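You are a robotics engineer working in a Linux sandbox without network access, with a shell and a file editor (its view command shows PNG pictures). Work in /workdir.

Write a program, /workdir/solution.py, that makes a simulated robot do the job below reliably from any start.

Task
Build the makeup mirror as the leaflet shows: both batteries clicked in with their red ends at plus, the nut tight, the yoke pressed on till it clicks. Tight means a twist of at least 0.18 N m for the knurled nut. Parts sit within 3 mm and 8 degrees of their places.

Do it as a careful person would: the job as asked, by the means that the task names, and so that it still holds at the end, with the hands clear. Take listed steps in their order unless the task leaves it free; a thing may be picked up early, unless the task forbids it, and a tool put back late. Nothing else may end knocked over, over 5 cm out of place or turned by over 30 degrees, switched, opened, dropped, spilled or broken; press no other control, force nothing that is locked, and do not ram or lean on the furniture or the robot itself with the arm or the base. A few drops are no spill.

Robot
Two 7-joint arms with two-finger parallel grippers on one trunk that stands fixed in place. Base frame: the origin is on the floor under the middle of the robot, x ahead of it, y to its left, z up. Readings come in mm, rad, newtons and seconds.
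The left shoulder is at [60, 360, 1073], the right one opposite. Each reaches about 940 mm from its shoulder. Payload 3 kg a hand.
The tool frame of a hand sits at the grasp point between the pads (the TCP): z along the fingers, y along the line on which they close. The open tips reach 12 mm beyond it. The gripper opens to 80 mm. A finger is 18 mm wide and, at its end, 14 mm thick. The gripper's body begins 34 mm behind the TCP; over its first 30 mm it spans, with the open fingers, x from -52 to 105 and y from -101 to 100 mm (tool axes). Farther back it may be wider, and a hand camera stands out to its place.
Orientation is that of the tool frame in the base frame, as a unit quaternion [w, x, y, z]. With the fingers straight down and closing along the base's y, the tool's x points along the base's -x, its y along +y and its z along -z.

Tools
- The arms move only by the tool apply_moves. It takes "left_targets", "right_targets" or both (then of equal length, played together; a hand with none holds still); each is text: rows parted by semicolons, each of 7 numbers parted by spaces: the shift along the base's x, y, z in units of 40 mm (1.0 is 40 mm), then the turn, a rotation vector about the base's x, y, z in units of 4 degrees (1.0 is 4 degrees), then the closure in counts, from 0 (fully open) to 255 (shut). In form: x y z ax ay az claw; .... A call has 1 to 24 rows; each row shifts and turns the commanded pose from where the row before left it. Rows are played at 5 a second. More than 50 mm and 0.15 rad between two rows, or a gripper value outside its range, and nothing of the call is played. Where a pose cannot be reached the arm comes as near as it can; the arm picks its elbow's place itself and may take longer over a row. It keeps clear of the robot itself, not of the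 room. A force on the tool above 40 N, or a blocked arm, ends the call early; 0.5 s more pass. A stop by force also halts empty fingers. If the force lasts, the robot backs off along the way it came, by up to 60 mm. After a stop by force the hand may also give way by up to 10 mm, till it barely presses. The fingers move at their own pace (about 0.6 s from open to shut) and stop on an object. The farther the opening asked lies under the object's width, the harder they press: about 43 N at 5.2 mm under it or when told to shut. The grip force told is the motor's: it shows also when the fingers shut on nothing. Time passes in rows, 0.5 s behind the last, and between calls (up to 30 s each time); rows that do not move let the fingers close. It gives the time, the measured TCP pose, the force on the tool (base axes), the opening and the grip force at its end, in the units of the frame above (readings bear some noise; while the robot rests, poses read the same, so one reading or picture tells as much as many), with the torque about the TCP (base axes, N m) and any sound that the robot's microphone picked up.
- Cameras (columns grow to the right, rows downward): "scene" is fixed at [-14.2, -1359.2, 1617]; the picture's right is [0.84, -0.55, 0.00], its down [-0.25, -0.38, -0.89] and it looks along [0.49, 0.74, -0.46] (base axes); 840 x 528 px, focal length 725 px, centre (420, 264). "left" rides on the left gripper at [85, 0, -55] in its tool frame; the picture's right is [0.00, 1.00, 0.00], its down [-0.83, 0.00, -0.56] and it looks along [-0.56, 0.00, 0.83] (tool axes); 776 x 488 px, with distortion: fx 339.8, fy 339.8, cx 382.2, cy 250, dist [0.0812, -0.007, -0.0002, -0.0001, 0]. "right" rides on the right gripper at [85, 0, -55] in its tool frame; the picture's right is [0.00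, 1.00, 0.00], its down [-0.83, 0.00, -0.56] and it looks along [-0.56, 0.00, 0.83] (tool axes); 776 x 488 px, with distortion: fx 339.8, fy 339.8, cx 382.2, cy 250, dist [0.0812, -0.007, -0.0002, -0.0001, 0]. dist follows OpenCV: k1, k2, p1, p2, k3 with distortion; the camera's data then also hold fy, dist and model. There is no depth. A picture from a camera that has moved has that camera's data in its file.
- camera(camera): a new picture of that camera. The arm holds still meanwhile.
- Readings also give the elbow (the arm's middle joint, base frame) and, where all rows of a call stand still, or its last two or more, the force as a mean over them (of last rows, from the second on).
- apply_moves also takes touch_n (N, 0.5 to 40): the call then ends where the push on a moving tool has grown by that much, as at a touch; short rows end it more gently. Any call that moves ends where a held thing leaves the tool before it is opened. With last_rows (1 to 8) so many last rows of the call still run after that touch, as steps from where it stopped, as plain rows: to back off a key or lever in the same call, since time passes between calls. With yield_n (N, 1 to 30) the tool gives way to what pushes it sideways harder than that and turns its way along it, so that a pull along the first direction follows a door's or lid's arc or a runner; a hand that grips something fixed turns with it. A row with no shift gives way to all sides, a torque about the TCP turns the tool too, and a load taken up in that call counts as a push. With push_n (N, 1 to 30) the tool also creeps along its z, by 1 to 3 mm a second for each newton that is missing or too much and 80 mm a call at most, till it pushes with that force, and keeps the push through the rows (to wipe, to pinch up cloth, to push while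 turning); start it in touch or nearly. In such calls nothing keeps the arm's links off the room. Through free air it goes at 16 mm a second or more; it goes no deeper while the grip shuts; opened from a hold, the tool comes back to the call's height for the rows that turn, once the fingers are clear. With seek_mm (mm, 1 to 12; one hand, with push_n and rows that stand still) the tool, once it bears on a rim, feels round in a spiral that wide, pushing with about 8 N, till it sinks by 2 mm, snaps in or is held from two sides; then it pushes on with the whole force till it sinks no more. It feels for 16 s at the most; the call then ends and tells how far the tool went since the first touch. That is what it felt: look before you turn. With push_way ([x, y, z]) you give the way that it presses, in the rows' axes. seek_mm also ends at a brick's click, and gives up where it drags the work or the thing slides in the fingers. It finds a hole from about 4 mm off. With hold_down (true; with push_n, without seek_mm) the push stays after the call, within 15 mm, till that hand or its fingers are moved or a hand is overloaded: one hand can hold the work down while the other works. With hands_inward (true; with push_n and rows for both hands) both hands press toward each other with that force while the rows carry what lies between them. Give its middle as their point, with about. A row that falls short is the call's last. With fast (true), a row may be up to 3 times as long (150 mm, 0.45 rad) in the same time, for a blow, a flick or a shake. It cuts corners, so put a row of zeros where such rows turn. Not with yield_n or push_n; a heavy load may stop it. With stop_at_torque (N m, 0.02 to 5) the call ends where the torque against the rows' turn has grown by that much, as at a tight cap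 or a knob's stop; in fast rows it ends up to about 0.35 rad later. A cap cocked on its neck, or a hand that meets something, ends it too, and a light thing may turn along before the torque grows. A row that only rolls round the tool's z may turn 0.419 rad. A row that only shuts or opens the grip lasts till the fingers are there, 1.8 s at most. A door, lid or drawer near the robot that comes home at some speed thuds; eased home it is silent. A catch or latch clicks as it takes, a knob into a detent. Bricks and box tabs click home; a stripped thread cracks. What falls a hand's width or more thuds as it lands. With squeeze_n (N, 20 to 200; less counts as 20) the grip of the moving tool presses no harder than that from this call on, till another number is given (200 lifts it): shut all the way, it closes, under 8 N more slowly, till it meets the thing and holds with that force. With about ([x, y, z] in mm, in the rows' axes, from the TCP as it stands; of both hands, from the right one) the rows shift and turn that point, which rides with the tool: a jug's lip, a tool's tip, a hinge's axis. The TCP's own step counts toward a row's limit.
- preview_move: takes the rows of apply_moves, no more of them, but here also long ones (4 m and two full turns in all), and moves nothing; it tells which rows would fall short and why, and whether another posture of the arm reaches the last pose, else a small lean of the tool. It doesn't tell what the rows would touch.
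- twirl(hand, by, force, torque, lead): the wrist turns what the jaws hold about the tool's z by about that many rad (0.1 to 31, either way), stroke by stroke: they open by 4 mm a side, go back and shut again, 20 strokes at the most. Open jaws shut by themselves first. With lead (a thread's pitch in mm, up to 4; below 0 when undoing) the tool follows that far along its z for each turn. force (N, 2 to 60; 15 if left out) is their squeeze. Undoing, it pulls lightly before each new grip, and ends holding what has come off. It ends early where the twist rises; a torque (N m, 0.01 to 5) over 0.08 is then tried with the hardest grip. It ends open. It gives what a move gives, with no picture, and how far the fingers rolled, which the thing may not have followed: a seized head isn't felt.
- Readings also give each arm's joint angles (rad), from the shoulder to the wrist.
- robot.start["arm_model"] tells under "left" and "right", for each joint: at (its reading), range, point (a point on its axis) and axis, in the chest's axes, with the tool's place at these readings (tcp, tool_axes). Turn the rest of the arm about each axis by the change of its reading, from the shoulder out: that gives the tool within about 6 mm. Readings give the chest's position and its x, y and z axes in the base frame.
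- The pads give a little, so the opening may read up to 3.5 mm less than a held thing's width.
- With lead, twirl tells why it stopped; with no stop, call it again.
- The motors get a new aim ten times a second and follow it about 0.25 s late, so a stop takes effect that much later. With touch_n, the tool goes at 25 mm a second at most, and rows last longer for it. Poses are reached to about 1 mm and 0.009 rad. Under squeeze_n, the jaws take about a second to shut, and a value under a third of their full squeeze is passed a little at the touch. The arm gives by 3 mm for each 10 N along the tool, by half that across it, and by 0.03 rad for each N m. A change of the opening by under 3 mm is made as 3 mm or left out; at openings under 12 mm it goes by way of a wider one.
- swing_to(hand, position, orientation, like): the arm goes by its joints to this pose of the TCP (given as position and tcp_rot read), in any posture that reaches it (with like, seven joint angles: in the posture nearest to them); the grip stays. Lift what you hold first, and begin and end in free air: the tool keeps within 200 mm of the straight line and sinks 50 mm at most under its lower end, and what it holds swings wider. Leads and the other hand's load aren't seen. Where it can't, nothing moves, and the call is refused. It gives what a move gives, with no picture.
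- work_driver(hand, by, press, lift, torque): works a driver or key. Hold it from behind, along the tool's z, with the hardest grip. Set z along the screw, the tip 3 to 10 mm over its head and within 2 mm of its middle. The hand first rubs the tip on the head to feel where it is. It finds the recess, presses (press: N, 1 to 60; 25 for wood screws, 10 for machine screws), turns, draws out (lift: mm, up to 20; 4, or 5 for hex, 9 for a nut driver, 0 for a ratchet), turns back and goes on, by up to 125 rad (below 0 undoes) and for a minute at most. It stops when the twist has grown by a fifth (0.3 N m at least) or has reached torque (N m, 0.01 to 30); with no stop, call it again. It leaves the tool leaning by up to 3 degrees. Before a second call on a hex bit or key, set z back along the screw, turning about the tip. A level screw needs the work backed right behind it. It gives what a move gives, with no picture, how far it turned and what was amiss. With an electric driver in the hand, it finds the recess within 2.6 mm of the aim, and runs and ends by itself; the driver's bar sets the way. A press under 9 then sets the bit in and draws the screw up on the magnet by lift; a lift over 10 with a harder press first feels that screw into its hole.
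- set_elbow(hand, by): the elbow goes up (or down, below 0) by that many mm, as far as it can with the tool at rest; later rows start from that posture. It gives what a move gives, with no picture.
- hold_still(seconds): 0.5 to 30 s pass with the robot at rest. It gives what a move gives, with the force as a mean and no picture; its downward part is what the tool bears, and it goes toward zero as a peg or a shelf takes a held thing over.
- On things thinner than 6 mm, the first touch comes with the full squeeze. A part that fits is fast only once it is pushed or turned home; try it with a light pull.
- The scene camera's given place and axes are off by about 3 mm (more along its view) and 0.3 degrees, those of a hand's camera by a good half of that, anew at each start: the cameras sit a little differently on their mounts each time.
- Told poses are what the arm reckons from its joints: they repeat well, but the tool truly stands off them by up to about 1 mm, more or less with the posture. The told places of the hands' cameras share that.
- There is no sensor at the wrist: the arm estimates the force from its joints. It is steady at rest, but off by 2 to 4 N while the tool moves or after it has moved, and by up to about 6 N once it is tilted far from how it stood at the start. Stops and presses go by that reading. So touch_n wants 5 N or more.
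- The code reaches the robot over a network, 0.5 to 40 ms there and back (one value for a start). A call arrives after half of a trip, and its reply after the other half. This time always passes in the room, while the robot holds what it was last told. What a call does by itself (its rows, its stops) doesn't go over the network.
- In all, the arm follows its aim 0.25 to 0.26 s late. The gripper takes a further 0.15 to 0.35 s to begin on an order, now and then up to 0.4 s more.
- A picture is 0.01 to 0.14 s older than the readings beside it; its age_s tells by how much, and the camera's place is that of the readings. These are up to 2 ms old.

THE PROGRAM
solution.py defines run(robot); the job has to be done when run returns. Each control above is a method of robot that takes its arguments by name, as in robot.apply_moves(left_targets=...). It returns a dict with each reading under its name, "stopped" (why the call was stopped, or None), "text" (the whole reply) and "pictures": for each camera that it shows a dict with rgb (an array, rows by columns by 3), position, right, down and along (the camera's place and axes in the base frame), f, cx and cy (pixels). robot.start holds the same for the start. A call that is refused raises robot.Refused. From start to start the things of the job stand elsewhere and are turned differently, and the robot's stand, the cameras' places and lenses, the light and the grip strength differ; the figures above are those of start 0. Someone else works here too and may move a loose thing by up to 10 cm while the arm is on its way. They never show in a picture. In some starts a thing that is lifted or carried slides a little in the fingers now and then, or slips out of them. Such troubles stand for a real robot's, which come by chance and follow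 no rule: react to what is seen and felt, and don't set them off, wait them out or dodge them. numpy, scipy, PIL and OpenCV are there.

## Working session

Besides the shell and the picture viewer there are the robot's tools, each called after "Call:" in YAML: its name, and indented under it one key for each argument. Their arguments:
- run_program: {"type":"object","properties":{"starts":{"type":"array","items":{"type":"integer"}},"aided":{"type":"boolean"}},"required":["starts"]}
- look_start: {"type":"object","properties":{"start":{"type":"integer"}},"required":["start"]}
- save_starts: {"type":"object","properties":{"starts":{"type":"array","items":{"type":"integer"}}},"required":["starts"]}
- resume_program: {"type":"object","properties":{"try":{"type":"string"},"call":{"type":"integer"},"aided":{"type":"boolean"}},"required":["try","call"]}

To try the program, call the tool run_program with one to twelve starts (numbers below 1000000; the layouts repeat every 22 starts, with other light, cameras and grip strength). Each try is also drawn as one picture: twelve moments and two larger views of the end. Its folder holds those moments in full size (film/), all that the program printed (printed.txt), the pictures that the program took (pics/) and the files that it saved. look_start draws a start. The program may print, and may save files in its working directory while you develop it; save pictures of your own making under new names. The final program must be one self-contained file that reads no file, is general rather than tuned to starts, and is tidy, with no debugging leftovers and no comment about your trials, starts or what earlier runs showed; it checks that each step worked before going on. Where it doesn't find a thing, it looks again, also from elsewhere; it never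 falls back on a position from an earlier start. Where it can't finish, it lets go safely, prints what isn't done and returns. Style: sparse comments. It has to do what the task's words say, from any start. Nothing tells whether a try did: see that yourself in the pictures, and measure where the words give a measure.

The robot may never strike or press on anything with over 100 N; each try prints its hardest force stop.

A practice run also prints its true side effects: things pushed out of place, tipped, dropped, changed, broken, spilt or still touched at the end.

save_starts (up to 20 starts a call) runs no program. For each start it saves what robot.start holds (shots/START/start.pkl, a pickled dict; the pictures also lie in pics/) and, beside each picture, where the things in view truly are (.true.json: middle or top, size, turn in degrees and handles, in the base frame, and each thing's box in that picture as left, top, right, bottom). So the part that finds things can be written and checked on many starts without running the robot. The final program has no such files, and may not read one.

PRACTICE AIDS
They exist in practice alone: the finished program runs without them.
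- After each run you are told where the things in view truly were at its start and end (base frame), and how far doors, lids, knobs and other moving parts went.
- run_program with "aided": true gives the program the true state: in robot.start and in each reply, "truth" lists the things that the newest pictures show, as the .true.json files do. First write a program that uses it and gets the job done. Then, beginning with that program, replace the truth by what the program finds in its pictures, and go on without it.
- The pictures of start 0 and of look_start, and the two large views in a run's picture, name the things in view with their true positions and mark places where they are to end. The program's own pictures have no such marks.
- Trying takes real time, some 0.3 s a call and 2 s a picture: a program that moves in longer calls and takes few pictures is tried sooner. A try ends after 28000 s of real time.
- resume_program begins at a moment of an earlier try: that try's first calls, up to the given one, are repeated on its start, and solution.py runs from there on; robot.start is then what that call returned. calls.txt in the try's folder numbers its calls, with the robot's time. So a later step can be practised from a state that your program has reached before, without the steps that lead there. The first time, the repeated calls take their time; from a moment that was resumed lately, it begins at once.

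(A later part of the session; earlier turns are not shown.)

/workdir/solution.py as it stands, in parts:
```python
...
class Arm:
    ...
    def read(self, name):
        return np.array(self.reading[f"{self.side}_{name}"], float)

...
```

```bash
cd /workdir; grep -H "passed its limit" runs/056*/log.txt | grep " mv " | cut -c1-170; dev/lg 056_start104 '===== the second battery' 150 | grep -E "TROUBLE|DROPPED|shove|relay|=====|note |measure|confirm|look r .*cover" | head -64
```

```text
runs/056_start104/log.txt:[152]   mv r t194 21 (789.7 -220.6 785.6) y-100 e (-0.1 -0.1 19.1) 0.8 F (0.6 -0.6 0.0) Tz -0.20 w0.0 touch_n=39 ['heard: snap', 'stopped in row
runs/056_start107/log.txt:[141]   mv r t165 21 (727.6 -178.4 786.9) y177 e (-0.3 0.3 17.9) 0.3 F (-0.5 -1.2 -0.1) Tz 0.23 w8.7 touch_n=24 ['heard: snap', 'stopped in row 
runs/056_start110/log.txt:[59]   mv r t98 21 (767.9 -96.9 785.9) y93 e (0.5 2.5 17.4) 0.4 F (0.2 -0.5 2.0) Tz 0.01 w0.0 touch_n=32 ['heard: snap', 'stopped in row 15 (rig
[155] ===== the second battery
[163] measure 0.96 cover (804.8 112.9 739.4) -0.1 err (-0.2 -0.1 -0.1)
[165] measure 0.87 cover (805.5 112.9 739.2) 0.0 err (0.5 -0.2 -0.3)
[176] DROPPED cover (790.1 -83.4 849.7)
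[176] TROUBLE the cover dropped on purpose
[189] confirm 0.38 0.38
[192] confirm 0.49 0.49
[192] note cover (943.9 -48.0 788.7) -12.3 err (226.9 70.4 40.8)
[192] shoves [(36, 'base', '(15.6 -88.6)'), (39, 'base', '(8.7 -49.2)'), (39, 'base', '(-22.6 -128.0)'), (39, 'base', '(-15.6 -88.6)')]
[194] shove base (779.0 -105.1 760.6) (15.6 -88.6 0.0)
[200] TROUBLE the cover stopped in row 5: touch
[215] confirm 0.64 0.64
[215] note base (793.9 -191.2 740.1) -10.2 err (-0.2 -0.3 0.6) yaw -0.2
[221] measure 0.73 base (794.0 -191.3 739.1) -10.4 err (0.0 -0.4 -0.4) yaw -0.4
[227] confirm 0.34 0.42
[227] note cover (735.6 -113.6 753.1) 151.9 err (1.1 3.2 9.2)
[233] measure 0.48 cover (734.8 -114.9 752.5) 150.0 err (0.4 2.1 8.6)
[235] measure 0.37 cover (732.3 -114.8 750.9) 149.4 err (-2.1 2.2 7.0)
[235] TROUBLE the cover the cover is not where it was
[251] confirm 0.83 0.83
[251] note cover (728.3 -111.9 781.0) 131.2 err (0.8 -0.9 -0.8)
[271] relay right 1 16 (625.7 -229.3 804.8)
[275] measure 0.84 cover (728.9 -111.7 780.9) 132.1 err (1.5 -0.7 -0.9)
[277] measure 0.78 cover (728.6 -111.9 781.0) 133.6 err (1.3 -0.8 -0.8)
[295] look r cover (646 -261 806) y164 t103
[295] measure 0.08 cover (634.6 -236.9 805.1) 41.8 err (2.8 37.5 -0.9)
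[295] TROUBLE the cover the cover is not where it was
[312] look r cover (676 -174 760) y-175 t178
[312] confirm 0.78 0.79
[312] note cover (674.8 -174.8 779.2) -1.6 err (-0.7 -0.9 -0.3)
[334] relay right 1 16 (625.7 -229.3 804.8)
[338] measure 0.83 cover (674.3 -174.8 778.0) -2.3 err (-1.1 -1.0 -1.5)
[340] measure 0.77 cover (674.6 -174.7 777.6) -1.7 err (-0.8 -0.8 -1.9)
[357] measure 0.05 cover (633.3 -242.2 804.9) -134.1 err (-58.2 -81.1 44.9)
[357] TROUBLE the cover the cover is not where it was
[372] look r ..|cover (705 -147 760) y-112 t178
[372] confirm 0.66 0.74
[372] note cover (704.7 -147.3 779.1) -2.0 err (0.1 -0.3 -0.4)
[392] relay right 1 17 (625.7 -229.3 804.8)
[396] measure 0.85 cover (704.9 -148.0 779.0) -2.5 err (0.4 -1.0 -0.5)
[398] measure 0.83 cover (704.8 -147.9 779.1) -2.3 err (0.2 -0.9 -0.4)
[415] look r cover (640 -219 805) y136 t90
[415] measure 0.62 cover (627.3 -231.8 804.4) -134.9 err (1.0 1.1 -0.7)
[422] measure 0.75 cover (626.7 -232.5 803.1) 49.8 err (0.4 0.4 -1.9)
[424] measure 0.81 cover (626.6 -232.5 802.9) 45.5 err (0.3 0.3 -2.0)
[433] TROUBLE the cover stopped in row 11: the held thing left the tool; the commanded pose is now the measured one
[450] look r cover (641 -242 759) y54 t0
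[450] confirm 0.83 0.83
[450] note cover (641.0 -242.2 740.1) -0.4 err (-0.0 -0.2 0.6)
[456] measure 0.95 cover (640.7 -243.0 739.7) -0.4 err (-0.3 -1.0 0.2)
[458] measure 0.87 cover (640.7 -243.1 739.3) -0.3 err (-0.3 -1.1 -0.2)
[469] look r ..|cover (774 -299 895) y-106 t0
[469] measure 0.83 base (794.0 -190.4 739.8) -9.3 err (0.1 0.3 0.3) yaw 0.7
[478] note cover (792.8 -190.6 755.4) -9.3 err (-0.1 0.6 -0.1)
[478] ===== the cover
[484] measure 0.73 column (593.5 -128.0 739.2) -0.0 err (-0.5 0.0 -0.3)
[486] measure 0.74 column (593.7 -127.9 739.0) 0.0 err (-0.3 0.1 -0.5)
[497] DROPPED column (768.1 -183.7 910.0)
[497] TROUBLE the column dropped on purpose
[513] confirm 0.76 0.76
[513] note column (768.4 -183.8 804.1) -172.3 err (0.3 0.0 -1.4)
[519] measure 0.63 column (768.8 -183.7 804.5) -172.4 err (0.7 0.2 -1.0)
[521] measure 0.44 column (769.0 -184.2 804.6) -172.5 err (1.0 -0.3 -0.9)
[531] measure 0.83 base (793.5 -191.9 739.2) -9.2 err (-0.1 -1.0 -0.3) yaw 0.8
```

```bash
cd /workdir; cp -r dev/src dev/src_v7; cat dev/build.py; python3 dev/build.py final a_vision a2_parts b_arm c_plan d_job e_run; sed -n 1,360p solution.py
```

```text
import sys
# usage: build.py [final] files...
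a=sys.argv[1:]; final=a and a[0]=='final'
if final: a=a[1:]
src=''.join(open('/workdir/dev/src/'+f+'.py').read() for f in a)
if final: src=''.join(l for l in src.splitlines(True) if not l.rstrip().endswith('#D'))
else: src+=open('/workdir/dev/src/z_debug.py').read()
open('/workdir/solution.py','w').write(src); compile(src,'s','exec'); print(len(src.splitlines()),'lines')
1955 lines
import collections
import functools
import itertools
import math
import re
from dataclasses import dataclass

import cv2
import numpy as np
from scipy import ndimage
from scipy.spatial import cKDTree
from scipy.spatial.transform import Rotation as Rot

X, Y, Z = np.eye(3)
SIDES = (-1, 1)
TABLE = 740.0
inv = np.linalg.inv
norm = np.linalg.norm


# ---------------------------------------------------------------- geometry

def turn(axis, degrees):
    return Rot.from_rotvec(np.radians(degrees) * np.asarray(axis, float)).as_matrix()


def frame(position=(0, 0, 0), rotation=np.eye(3)):
    T = np.eye(4)
    T[:3, :3], T[:3, 3] = rotation, position
    return T


def nudge(six):
    return frame(six[:3], Rot.from_rotvec(six[3:], degrees=True).as_matrix())


def six_of(T):
    return np.r_[T[:3, 3], Rot.from_matrix(T[:3, :3]).as_rotvec(degrees=True)]


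def apply(T, points):
    return np.asarray(points, float) @ T[:3, :3].T + T[:3, 3]


def unit(v):
    return v / np.maximum(norm(v, axis=-1, keepdims=True), 1e-9)


def cross(a, b):
    return np.array([a[1] * b[2] - a[2] * b[1], a[2] * b[0] - a[0] * b[2], a[0] * b[1] - a[1] * b[0]])


def wrap(degrees):
    return (degrees + 180) % 360 - 180


def heading(v):
    return math.degrees(math.atan2(v[1], v[0]))


def line(a, b, spacing):
    a, b = np.asarray(a, float), np.asarray(b, float)
    n = max(2, round(norm(b - a) / spacing))
    share = (np.arange(n) + 1) / (n + 1)
    return a + share[:, None] * (b - a), np.tile(unit(b - a), (n, 1))


def ring(radius, height, count=12):
    angle = np.arange(count) * 2 * np.pi / count
    return np.c_[radius * np.cos(angle), radius * np.sin(angle), np.full(count, height)]


def mirrored(*points):
    return [(s * x, t * y, z) for x, y, z in points for s in SIDES for t in (SIDES if y else (1,))]


def grid_of(xs, ys, zs):
    return np.stack(np.meshgrid(xs, ys, zs), -1).reshape(-1, 3).astype(float)


class Stroke:
    solid = False

    def __init__(self, a, b):
        self.a, self.b = a, b

    def edges(self, eye, spacing):
        yield line(self.a, self.b, spacing)

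    def raised(self, height):
        return Stroke(self.a + height * Z, self.b + height * Z)


class Cylinder:
    """Its shown edges are among the end circles (a, b) and the sides (s)."""

    def __init__(self, a, b, radius, shown="abs", solid=True):
        self.a, self.b = np.array(a, float), np.array(b, float)
        self.radius, self.shown, self.solid = radius, shown, solid
        self.length = norm(self.b - self.a)
        self.axis = (self.b - self.a) / self.length

    def edges(self, eye, spacing):
        away = eye - self.a
        away = away - (away @ self.axis) * self.axis
        e1 = unit(away)
        e2 = np.cross(self.axis, e1)
        count = int(np.clip(2 * np.pi * self.radius / spacing, 12, 120))
        angle = np.linspace(0, 2 * np.pi, count, endpoint=False)[:, None]
        cos, sin = np.cos(angle), np.sin(angle)
        for key, end in (("a", self.a), ("b", self.b)):
            if key in self.shown:
                yield end + self.radius * (cos * e1 + sin * e2), cos * e2 - sin * e1
        if "s" in self.shown and self.radius < 0.8 * norm(away):
            near = self.radius / norm(away)
            for side in SIDES:
                offset = self.radius * (near * e1 + side * math.sqrt(1 - near ** 2) * e2)
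                yield line(self.a + offset, self.b + offset, spacing)

    def raised(self, height):
        return Cylinder(self.a + height * Z, self.b + height * Z, self.radius, self.shown, self.solid)

    def skin(self, spacing):
        e1 = unit(np.cross(self.axis, (0.6, 0.7, 0.3)))
        spokes = np.concatenate([ring(r, 0, max(6, round(2 * np.pi * r / spacing)))
                                 for r in np.arange(self.radius, 0, -2 * spacing)])
        spokes = spokes[:, :2] @ [e1, np.cross(self.axis, e1)]
        return np.concatenate([spokes + middle for middle in np.linspace(self.a, self.b, 2 + int(self.length / spacing))])

    def span(self, origin, rays, shrink):
        origin = origin - self.a
        height, climb = origin @ self.axis, rays @ self.axis + 1e-9
        o, d = origin - height * self.axis, rays - climb[:, None] * self.axis
        dd, od = (d * d).sum(1) + 1e-9, d @ o
        half = np.sqrt(np.maximum(od ** 2 - dd * (o @ o - (self.radius - shrink) ** 2), 0))
        ends = np.sort([(shrink - height) / climb, (self.length - shrink - height) / climb], axis=0)
        return np.maximum((-od - half) / dd, ends[0]), np.minimum((-od + half) / dd, ends[1])


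class Box:
    """Its shown edges are those along the named axes."""

    def __init__(self, xs, ys, zs, shown="xyz", solid=True):
        self.limits, self.shown, self.solid = np.sort(np.array([xs, ys, zs], float)), shown, solid

    def edges(self, eye, spacing):
        for axis, key in enumerate("xyz"):
            i, j = (axis + 1) % 3, (axis + 2) % 3
            for u in self.limits[i] if key in self.shown else ():
                for v in self.limits[j]:
                    ends = np.zeros((2, 3))
                    ends[:, axis], ends[:, i], ends[:, j] = self.limits[axis], u, v
                    yield line(*ends, spacing)

    def raised(self, height):
        return Box(*(self.limits + height * Z[:, None]), self.shown, self.solid)

    def skin(self, spacing):
        return grid_of(*[np.linspace(low, high, 2 + int((high - low) / spacing)) for low, high in self.limits])

    def span(self, origin, rays, shrink):
        t = np.sort([(self.limits[:, 0] + shrink - origin) / (rays + 1e-9),
                     (self.limits[:, 1] - shrink - origin) / (rays + 1e-9)], axis=0)
        return t[0].max(1), t[1].min(1)


def post(radius, low, high, shown="abs"):
    return Cylinder((0, 0, low), (0, 0, high), radius, shown)


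def circle(radius, height):
    return Cylinder((0, 0, height - 1), (0, 0, height), radius, "b", solid=False)


def hidden(solids, T, eye, points, shrink):
    origin = apply(inv(T), eye)
    rays = apply(inv(T), points) - origin
    blocked = np.zeros(len(points), bool)
    for solid in solids:
        if solid.solid:
            enter, leave = solid.span(origin, rays, shrink)
            blocked |= (leave > np.maximum(enter, 0)) & (enter < 1)
    return blocked


def outline(solids, eye, spacing):
    points, tangents = map(np.concatenate, zip(*[edge for solid in solids for edge in solid.edges(eye, spacing)]))
    seen = ~hidden(solids, np.eye(4), eye, points, 0.25)
    return points[seen], tangents[seen]


def fingers(width):
    steps = ((9.5, 0, 15, -9, 12), (10, 8, 20, -19, -9), (11, 9, 27, -45, -19))
    return [Box((-half, half), (side * (width / 2 + inner), side * (width / 2 + outer)), (low, high), "")
            for side in SIDES for half, inner, outer, low, high in steps]


# ---------------------------------------------------------------- pictures

def camera_pose(picture):
    axes = np.column_stack([picture[key] for key in ("right", "down", "along")])
    return frame(picture["position"], Rot.from_matrix(axes).as_matrix())


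class View:
    """A hand camera's picture. pose is the camera's, tool the hand's; cover lists what blocks the view."""

    def __init__(self, picture, pose, tool, cover=(), wood=None):
        self.picture, self.pose, self.tool, self.cover, self.wood = picture, pose, tool, list(cover), wood
        self.eye = pose[:3, 3]
        r, g, b = cv2.split(cv2.GaussianBlur(picture["rgb"].astype(np.float32), (0, 0), 0.7))
        self.tones = cv2.merge([(r + g + b) / 3, r - g, g - b])

    def colours(self):
        return colour_maps(self.picture["rgb"], wood_colour(self) if self.wood is None else self.wood)

    def moved(self, by):
        return View(self.picture, frame(by) @ self.pose, frame(by) @ self.tool, [(solids, frame(by) @ T) for solids, T in self.cover])

    def project(self, points):
        picture = self.picture
        local = apply(inv(self.pose), points)
        x, y = np.moveaxis(np.clip(local[..., :2] / np.maximum(local[..., 2:], 1), -2, 2), -1, 0)
        k1, k2, p1, p2, k3 = picture["dist"]
        r = x * x + y * y
        gain = 1 + r * (k1 + r * (k2 + r * k3))
        return np.stack([picture["f"] * (x * gain + 2 * p1 * x * y + p2 * (r + 2 * x * x)) + picture["cx"],
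                         picture["fy"] * (y * gain + 2 * p2 * x * y + p1 * (r + 2 * y * y)) + picture["cy"]], -1)

    def sees(self, points, margin=4):
        pixels = self.project(points)
        seen = ((pixels > margin) & (pixels < np.array(self.tones.shape[1::-1]) - margin)).all(1)
        for solids, T in self.cover:
            seen &= ~hidden(solids, T, self.eye, points, -1)
        return seen

    def shade(self, colour, pixels):
        """How much the pixels look like a material, or with "no " before its name, unlike it."""
        likeness = cv2.remap(self.colours[colour.split()[-1]], pixels, None, cv2.INTER_LINEAR) / np.float32(255)
        return 1 - likeness if colour.startswith("no ") else likeness

    def sample(self, colour, points):
        """The mean shade of those of the points that are in sight."""
        seen = self.sees(points)
        if not seen.any():
            return 0.0
        return float(self.shade(colour, np.float32(self.project(points[seen]))[None]).mean())

    def lookup(self, grid):
        """Pixels for a grid of points, and weights that favour near, unblocked sight."""
        coarse = grid[::3, ::3].reshape(-1, 3)
        weight = self.sees(coarse) * (400 / norm(coarse - self.eye, axis=1)) ** 3
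        weight = weight.reshape(grid[::3, ::3].shape[:2]).repeat(3, 0).repeat(3, 1)[:grid.shape[0], :grid.shape[1]]
        return np.float32(self.project(grid)), np.float32(weight)

    def profiles(self, pixels, normals, offsets):
        """Edge strength across each pixel, at the given offsets along its normal."""
        along = normals[:, ::-1] * (1, -1)
        ends = np.r_[offsets[0] - 1, offsets[0] - 0.5, offsets, offsets[-1] + 0.5, offsets[-1] + 1]
        spots = pixels[:, None] + ends[:, None] * normals[:, None]
        rows = [cv2.remap(self.tones, np.float32(spots + k * along[:, None]), None, cv2.INTER_CUBIC,
                          borderMode=cv2.BORDER_REPLICATE) for k in (-1.3, 0, 1.3)]
        mean = sum(rows) / 3
        across = norm(mean[:, 3:-1] - mean[:, 1:-3], axis=2)
        askew = norm(rows[2] - rows[0], axis=2)[:, 2:-2] / 2.6
        return across, np.maximum(across - askew, 0)


def edge_terms(solids, T, pivot, view, reach):
    """Edge strengths across a model's visible outline, and how a nudge of the pivot moves that outline."""
    eye = apply(inv(T), view.eye)
    points, tangents = outline(solids, eye, norm(eye) / 90)
    points, tangents = apply(T, points), tangents @ T[:3, :3].T
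    pixels = view.project(points)
    ahead = view.project(points + 0.1 * tangents) - pixels
    keep = view.sees(points) & (norm(ahead, axis=1) * norm(points - view.eye, axis=1) > 6)
    if not keep.any():
        return None
    points, pixels, normals = points[keep], pixels[keep], unit(ahead[keep])[:, ::-1] * (1, -1)
    moves = [view.project(apply(pivot @ nudge(step) @ inv(pivot), points)) - pixels for step in 0.1 * np.eye(6)]
    slopes = np.stack([(move * normals).sum(1) * 10 for move in moves], 1)
    trust = np.minimum(1, norm(points - view.eye, axis=1) / 100) ** 3
    return (slopes, trust, *view.profiles(pixels, normals, np.arange(-reach, reach + 0.1, 0.5)))


def nearest_edges(across, clean, reach):
    offsets = np.arange(-reach, reach + 0.1, 0.5)[1:-1]
    before, middle, after = across[:, :-2], across[:, 1:-1], across[:, 2:]
    peaks = (middle >= before) & (middle > after)
    strength = clean[:, 1:-1] ** 2 / (clean[:, 1:-1] ** 2 + 4.0 ** 2) * peaks
    pick = np.arange(len(across)), (strength * np.exp(-(offsets / reach) ** 2)).argmax(1)
    bend = np.minimum(before[pick] - 2 * middle[pick] + after[pick], -1e-6)
    return offsets[pick[1]] + np.clip(0.25 * (before[pick] - after[pick]) / bend, -0.5, 0.5), strength[pick]


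def best_nudge(slopes, clean, reach, spread):
    """A seeded random search for the nudge that puts most of the outline on edges."""
    rows, dice = np.arange(len(slopes)), np.random.default_rng(0)
    size = np.minimum(spread, 0.4 * reach / np.maximum(np.sqrt((slopes ** 2).mean(0)), 1e-3))
    leaders = np.zeros((1, 6))
    for scale in (1, 0.4, 0.2, 0.1):
        merit = clean / (clean + 8)
        merit = cv2.GaussianBlur(merit, (0, 0), 1 + 0.2 * reach * scale, sigmaY=0.1)
        merit[:, [0, -1]] = 0
        trials = np.resize(leaders, (1200, 6))
        trials[len(leaders):] += scale * size * dice.normal(size=(1200 - len(leaders), 6))
        columns = np.clip(np.rint(2 * (trials @ slopes.T + reach)), 0, merit.shape[1] - 1).astype(int)
        scores = merit[rows, columns].mean(1) - 0.002 * ((trials / spread) ** 2).sum(1)
        leaders = trials[np.argsort(-scores)[:12]]
    return leaders[0]


def fit(solids, T, views, spread, pivot=None, search=8):
    """Lays a model's edges on those in the pictures. spread is the doubt (mm, degrees) in the pivot's axes.

    Gives the pose and the share of the visible outline that lies on edges."""
    pivot = T if pivot is None else pivot
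    spread = np.maximum(spread, 1e-3)
    grip, total, share = inv(pivot) @ T, np.zeros(6), 0.0
    for stage, reach in enumerate((search, 3, 2.5, 2, 2)):
        moved = pivot @ nudge(total)
        terms = [edge_terms(solids, moved @ grip, moved, view, reach) for view in views]
        terms = [term for term in terms if term is not None]
        if sum(len(term[0]) for term in terms) < 12:
            return T, 0.0
        slopes, trust, across, clean = map(np.concatenate, zip(*terms))
        if stage == 0:
            total = best_nudge(slopes, clean, reach, spread) if search > 3 else total
            continue
        gaps, strength = nearest_edges(across, clean, reach)
        step = np.zeros(6)
        for soft in (0.7 * reach, 0.4 * reach, 0.3 * reach):
            weights = trust * strength / (1 + ((gaps - slopes @ step) / soft) ** 2) ** 2
            step = np.linalg.solve(slopes.T * weights @ slopes + np.diag(spread ** -2.0),
                                   slopes.T @ (weights * gaps) - total / spread ** 2)
        total = total + step
        share = np.mean(strength * np.exp(-(gaps - slopes @ step) ** 2 / 2))
    return pivot @ nudge(total) @ grip, share


def best(fits):
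    return max(fits, key=lambda option: option[1])


PADS = [Stroke((x0, side * y0, z0), (x1, side * y1, z1)) for side in SIDES for x0, y0, z0, x1, y1, z1 in (
    (9, 49.3, 9, 9, 49.35, -5), (9, 41, 10.4, 9, 48, 10.4), (9, 47.9, -5, -9, 48.3, -4.6),
    (-9, 48, -4.4, -9, 40.5, -4.2), (-9, 40.2, -4, -9, 40.15, 1.5), (9, 54.25, 9, 9, 54.25, -5))]


def yoke_arc(degrees):
    a = math.radians(degrees)
    return np.array([67.7 * math.sin(a), 0, -66 * math.cos(a)]) * (1 - 0.022 * math.sin(2 * a) ** 2) + 79.5 * Z


def across(radius, half, shown="abs", solid=True):
    return Cylinder((0, -half, 0), (0, half, 0), radius, shown, solid)


SLOT = 27.0
```

```bash
cd /workdir; sed -n 400,490p solution.py; python3 - <<'E'
import ast,re,collections
s=open('/workdir/solution.py').read(); t=ast.parse(s)
defs=set()
for n in ast.walk(t):
    if isinstance(n,(ast.FunctionDef,ast.ClassDef)): defs.add(n.name)
    if isinstance(n,ast.Name) and isinstance(n.ctx,ast.Store): defs.add(n.id)
    if isinstance(n,ast.Attribute) and isinstance(n.ctx,ast.Store): defs.add(n.attr)
    if isinstance(n,(ast.Import,ast.ImportFrom)): defs|={a.asname or a.name for a in n.names}
uses=collections.Counter()
for n in ast.walk(t):
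    if isinstance(n,ast.Name) and isinstance(n.ctx,ast.Load): uses[n.id]+=1
    if isinstance(n,ast.Attribute) and isinstance(n.ctx,ast.Load): uses[n.attr]+=1
print('unused',sorted(d for d in defs if not uses[d]))
# locals stored but never loaded in their function; unused args
for f in ast.walk(t):
    if isinstance(f,ast.FunctionDef):
        st={n.id for n in ast.walk(f) if isinstance(n,ast.Name) and isinstance(n.ctx,ast.Store)}|{a.arg for a in f.args.args}
        ld={n.id for n in ast.walk(f) if isinstance(n,ast.Name) and isinstance(n.ctx,ast.Load)}
        u=st-ld-{'_','self'}
        if u: print(f.name,u)
import builtins
print('undefined',sorted({n.id for n in ast.walk(t) if isinstance(n,ast.Name)}-defs-set(dir(builtins))-{a.arg for f in ast.walk(t) if isinstance(f,(ast.FunctionDef,ast.Lambda)) for a in f.args.args+([f.args.vararg] if f.args.vararg else [])+([f.args.kwarg] if f.args.kwarg else [])}))
print(max(map(len,s.split('\n'))), sum(len(l)>140 for l in s.split('\n')))
E
grep -n "#" solution.py | grep -v -- "-----"
```

```text
    maps = dict(copper=ramp(hue, 0.05, 0.12) * ramp(hue, 0.6, 0.4) * ramp(warmth, -0.25, -0.15),
                brass=ramp(hue, -0.08, -0.16), blue=ramp(g - b, -0.45, -0.65) * ramp(r - g, 0, -0.25),
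                red=ramp(hue, 0.3, 0.6) * ramp(r - g, -0.1, 0.15), white=plain * ramp(g, 0.4, 0.6),
                grey=plain * ramp(g, 0.7, 0.55), dark=ramp(g, -0.2, -0.6),
                wood=ramp(abs(hue), 0.1, 0.05) * ramp(warmth, -0.16, -0.08))
    return {name: np.uint8(255 * values) for name, values in maps.items()}


def detect(probes, stance, yaws, views, area, cell, count=3):
    """Slides a pattern of (colour, points) over an area; gives the best (score, pose) pairs."""
    probes = [(colour, apply(stance, points)) for colour, points in probes]
    levels = [2 * np.round(points[:, 2] / 2) for _, points in probes]
    pad = int(max(norm(points[:, :2], axis=1).max() for _, points in probes) / cell) + 2
    xs, ys = (np.arange(low - pad * cell, high + pad * cell, cell) for low, high in area)
    grid = np.stack(np.meshgrid(xs, ys, [0.0], indexing="ij"), -1)[:, :, 0]
    shape, layers = (len(xs) - 2 * pad, len(ys) - 2 * pad), {}
    for height in np.unique(np.concatenate(levels)):
        lookups = [(view, *view.lookup(grid + height * Z)) for view in views]
        for colour in {colour for (colour, _), heights in zip(probes, levels) if height in heights}:
            total = sum(weight * view.shade(colour, pixels) for view, pixels, weight in lookups)
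            layers[colour, height] = (total + 0.004) / (sum(weight for _, _, weight in lookups) + 0.01)
    top, top_yaw = np.zeros(shape, np.float32), np.zeros(shape)
    for yaw in yaws:
        score = np.ones(shape, np.float32)
        for (colour, points), heights in zip(probes, levels):
            total = np.zeros(shape, np.float32)
            for (x, y, _), height in zip(points @ turn(Z, yaw).T, heights):
                i, j = pad + round(x / cell), pad + round(y / cell)
                total += layers[colour, height][i:i + shape[0], j:j + shape[1]]
            score *= total / len(points)
        top_yaw[score > top] = yaw
        top = np.maximum(top, score)
    found = []
    for _ in range(count):
        i, j = np.unravel_index(top.argmax(), shape)
        pose = frame((xs[i + pad], ys[j + pad], 0), turn(Z, top_yaw[i, j])) @ stance
        found.append((float(top[i, j]) ** (1 / len(probes)), pose))
        cv2.circle(top, (int(j), int(i)), int(20 / cell), 0, -1)
    return found


def carve(colours, views, area, known, cell=3):
    """The corner of a grid over an area, and for each colour the cells that show it and lie off the known points."""
    xs, ys, zs = (np.arange(*limits, cell) for limits in (*area, (TABLE, TABLE + 51 * cell)))
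    shapes = np.zeros((len(colours), len(xs), len(ys), len(zs)), bool)
    for i in range(0, len(xs), 12):
        slab = np.stack(np.meshgrid(xs[i:i + 12], ys, zs, indexing="ij"), -1)
        lookups = [(view, *view.lookup(slab.reshape(len(slab), -1, 3))) for view in views]
        seen = sum(weight > 0 for _, _, weight in lookups).reshape(slab.shape[:3])
        wood, *votes = (sum((weight > 0) * view.shade(colour, pixels) for view, pixels, weight in lookups).reshape(seen.shape)
                        for colour in ["wood"] + colours)
        for shape, count in zip(shapes[:, i:i + 12], votes):
            shown = (wood < 0.7) & (seen > 1) & (count > 0.45 * seen + 0.2)
            shape[shown] = known.query(slab[shown], distance_upper_bound=6)[0] > 5
    return np.array([xs[0], ys[0], zs[0]]), shapes


def detect_tilted(probes, views, area, known, count=8, cell=3):
    """A seeded random search for a pattern of (colour, points) at any tilt; gives the best (score, pose) pairs."""
    corner, shapes = carve([colour for colour, _ in probes], views, area, known, cell)
    if not all(shape.any() for shape in shapes):
        return []
    fields = [np.float32(ndimage.distance_transform_edt(~shape, cell)) for shape in shapes]
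    middle = np.mean(probes[0][1], 0)
    patterns = [points - middle for _, points in probes]

    def misfit(turns, places, scale):
        cells = [(points @ turns.as_matrix().transpose(0, 2, 1) + places[:, None] - corner) / cell for points in patterns]
        gaps = [ndimage.map_coordinates(field, np.moveaxis(at, -1, 0), order=1, cval=50) for field, at in zip(fields, cells)]
        return np.mean([(gap ** 2 / (gap ** 2 + scale ** 2)).mean(1) for gap in gaps], 0)

    dice, size = np.random.default_rng(0), norm(patterns[0], axis=1).max()
    turns = Rot.random(8000, dice)
    places = corner + cell * dice.choice(np.argwhere(shapes[0]), len(turns)) - turns.apply(dice.choice(patterns[0], len(turns)))
    for scale in (20, 12, 7, 4, 2.5):
        costs = misfit(turns, places, scale)
        for _ in range(14):
            steps = 0.5 * scale * dice.random((len(turns), 1)) * dice.normal(size=(2, len(turns), 3))
            new_turns, new_places = Rot.from_rotvec(1.5 * steps[0] / size) * turns, places + steps[1]
            new_costs = misfit(new_turns, new_places, scale)
            better = (new_costs < costs)[:, None]
            turns = Rot.from_quat(np.where(better, new_turns.as_quat(), turns.as_quat()))
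            places, costs = np.where(better, new_places, places), np.minimum(new_costs, costs)
        kept = np.argsort(costs)[:len(costs) // 3]
        turns, places, costs = turns[kept], places[kept], costs[kept]
    return [(1 - cost, frame(place - R @ middle, R)) for cost, place, R in zip(costs[:count], places, turns.as_matrix())]


# ---------------------------------------------------------------- finding the parts

def on_table(height, rotation=np.eye(3)):
unused ['_', 'run']
edges {'eye'}
edges {'eye'}
undefined ['error', 'trouble']
167 6
700:        # With the wrist nearly straight, the forearm takes over some of the roll.
1374:                # Each view is a little off; the earlier ones are made to agree with this one.
1452:            # The pads settle on the nearest flats of the hub.
1607:            # The inner finger has to get out from under the head before it rises.
1817:                # Only its underside catches on the thread.
```

```bash
cd /workdir; grep -c 'grey"' solution.py; grep -c 'dark"' solution.py; awk 'length>135{print FILENAME": "FNR": "$0}' dev/src/[a-e]*.py | grep -v '#D$'
```

```text
0
1
dev/src/a2_parts.py: 61:     "cover": [Stance(COVER_COLOURS, on_table(0), lifts=(0, 12, 16)), Stance(COVER_COLOURS, on_table(38.8, turn(X, 180)), lifts=(0, 12))],
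dev/src/a2_parts.py: 68:                        ("no copper", grid_of(0, (-7, 0, 7), (-12, 37)))], on_table(10.8, ON_ITS_SIDE), range(0, 180, 10), (0, 12, 40))],
dev/src/c_plan.py: 86: YOKE_GRIPS += [Grip(6 + abs(lean) / 20, frame(yoke_arc(angle), turn(Y, -angle) @ turn(X, roll)) @ grip_at(0, lean, -5 - abs(lean) / 11, yaw), 7.8, False)
dev/src/c_plan.py: 105:                 [(SAME, ANY_YAW), (SIDEWAYS, [tip @ spin for tip in spins(Y, (0, -12, 12)) for spin in ANY_YAW]), (FLIPS["nut"], ANY_YAW)]),
dev/src/c_plan.py: 143:                    corners[:, 2].min() - TABLE, 4 * (tips[:, 2].min() - TABLE), self.wall - corners[:, 1].max(), self.wall - wrist[1] - 130)
dev/src/c_plan.py: 192:                 queue += [(grip.cost + more, grip, target @ inv(hold)) for more, target in self.placings(arm, hold, grip.width, targets, points)[:2]]
dev/src/c_plan.py: 243:                 plans.append((cost / 2 + 5 * (pushed != key) + min([grip.cost for grip in grips] + [50]) - (min(room, 60) + min(apart, 120)) / 6, pushed, pose, shift))
dev/src/c_plan.py: 308:         """(pose, ways to let go) for laying a part from T on bare table, the nearest and most open spots first; upright stays upright."""
dev/src/d_job.py: 96:         slides = [fit(solids, shifted(expected, -drop * Z), [view], doubt * (1.5, 1, 1.5, 1, 2, 1), view.tool, 30)[0] for drop in (4, 11, 18, 25)]
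dev/src/d_job.py: 201:             T, share = best(fit(self.model(key), before @ spin, [view], doubt, upright_pivot(before), 14 * wide) for spin in spins(Z, yaws))
dev/src/d_job.py: 403:             if max(gap(place, T)) < (20 if moves else 60) or moves == 1 and not any(self.grips_on(self.right, key, place, fitting=True)):
dev/src/d_job.py: 407:                 onward = self.plan_fetch(key, place, targets) if moves == 1 else self.plan_relay(self.right, key, place, targets, 1, 48)
dev/src/d_job.py: 518:             (_, grip), key = min(((self.plan_fetch(key, self.loose[key], targets), key) for key in keys), key=lambda option: option[0].cost)
dev/src/d_job.py: 534:             spots = [shifted(pose, (above + 22) * Z + aside * turn(Z, heading(pose[:, 0]) + angle) @ X) for angle in (180, 135, -135, 90, -90)]
dev/src/d_job.py: 630:         for x, y, angle in sorted(grid_of(range(-160, 161, 10), range(-160, 161, 10), range(-45, 46, 5)), key=lambda v: norm(v * (1, 1, 1.5))):
```

```bash
cd /workdir; ls dev dev/src; wc -l dev/src/*; grep -n "grey" dev/src/*.py; awk 'length>135 {print FILENAME": "FNR": "length}' dev/src/*.py
```

```text
dev:
build.py
dv.py
ed.py
final_v5.py
geo.py
layouts.py
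lg
lib0.py
lib1.py
mc.py
mk
mont.py
off.py
refine.py
rs
slips.py
sm
src
src_v1
src_v2
src_v3
src_v4
src_v5
src_v6
src_v7
views.py
vis0.py
vis1.py

dev/src:
a2_parts.py
a_vision.py
b_arm.py
c_plan.py
d_job.py
e_run.py
x1.py
x2.py
x3.py
z_debug.py
   130 dev/src/a2_parts.py
   485 dev/src/a_vision.py
   212 dev/src/b_arm.py
   329 dev/src/c_plan.py
   834 dev/src/d_job.py
     5 dev/src/e_run.py
     9 dev/src/x1.py
    13 dev/src/x2.py
     8 dev/src/x3.py
    57 dev/src/z_debug.py
  2082 total
dev/src/a_vision.py:403:                grey=plain * ramp(g, 0.7, 0.55), dark=ramp(g, -0.2, -0.6),
dev/src/a2_parts.py: 61: 137
dev/src/a2_parts.py: 68: 136
dev/src/c_plan.py: 86: 153
dev/src/c_plan.py: 105: 140
dev/src/c_plan.py: 143: 140
dev/src/c_plan.py: 192: 149
dev/src/c_plan.py: 194: 195
dev/src/c_plan.py: 243: 167
dev/src/c_plan.py: 308: 138
dev/src/d_job.py: 96: 146
dev/src/d_job.py: 98: 177
dev/src/d_job.py: 201: 140
dev/src/d_job.py: 403: 137
dev/src/d_job.py: 407: 136
dev/src/d_job.py: 518: 140
dev/src/d_job.py: 534: 143
dev/src/d_job.py: 630: 143
dev/src/z_debug.py: 4: 136
dev/src/z_debug.py: 12: 308
dev/src/z_debug.py: 13: 157
dev/src/z_debug.py: 16: 160
dev/src/z_debug.py: 19: 152
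dev/src/z_debug.py: 22: 167
dev/src/z_debug.py: 23: 261
dev/src/z_debug.py: 29: 463
dev/src/z_debug.py: 38: 203
dev/src/z_debug.py: 46: 174
dev/src/z_debug.py: 52: 163
dev/src/z_debug.py: 55: 178
```

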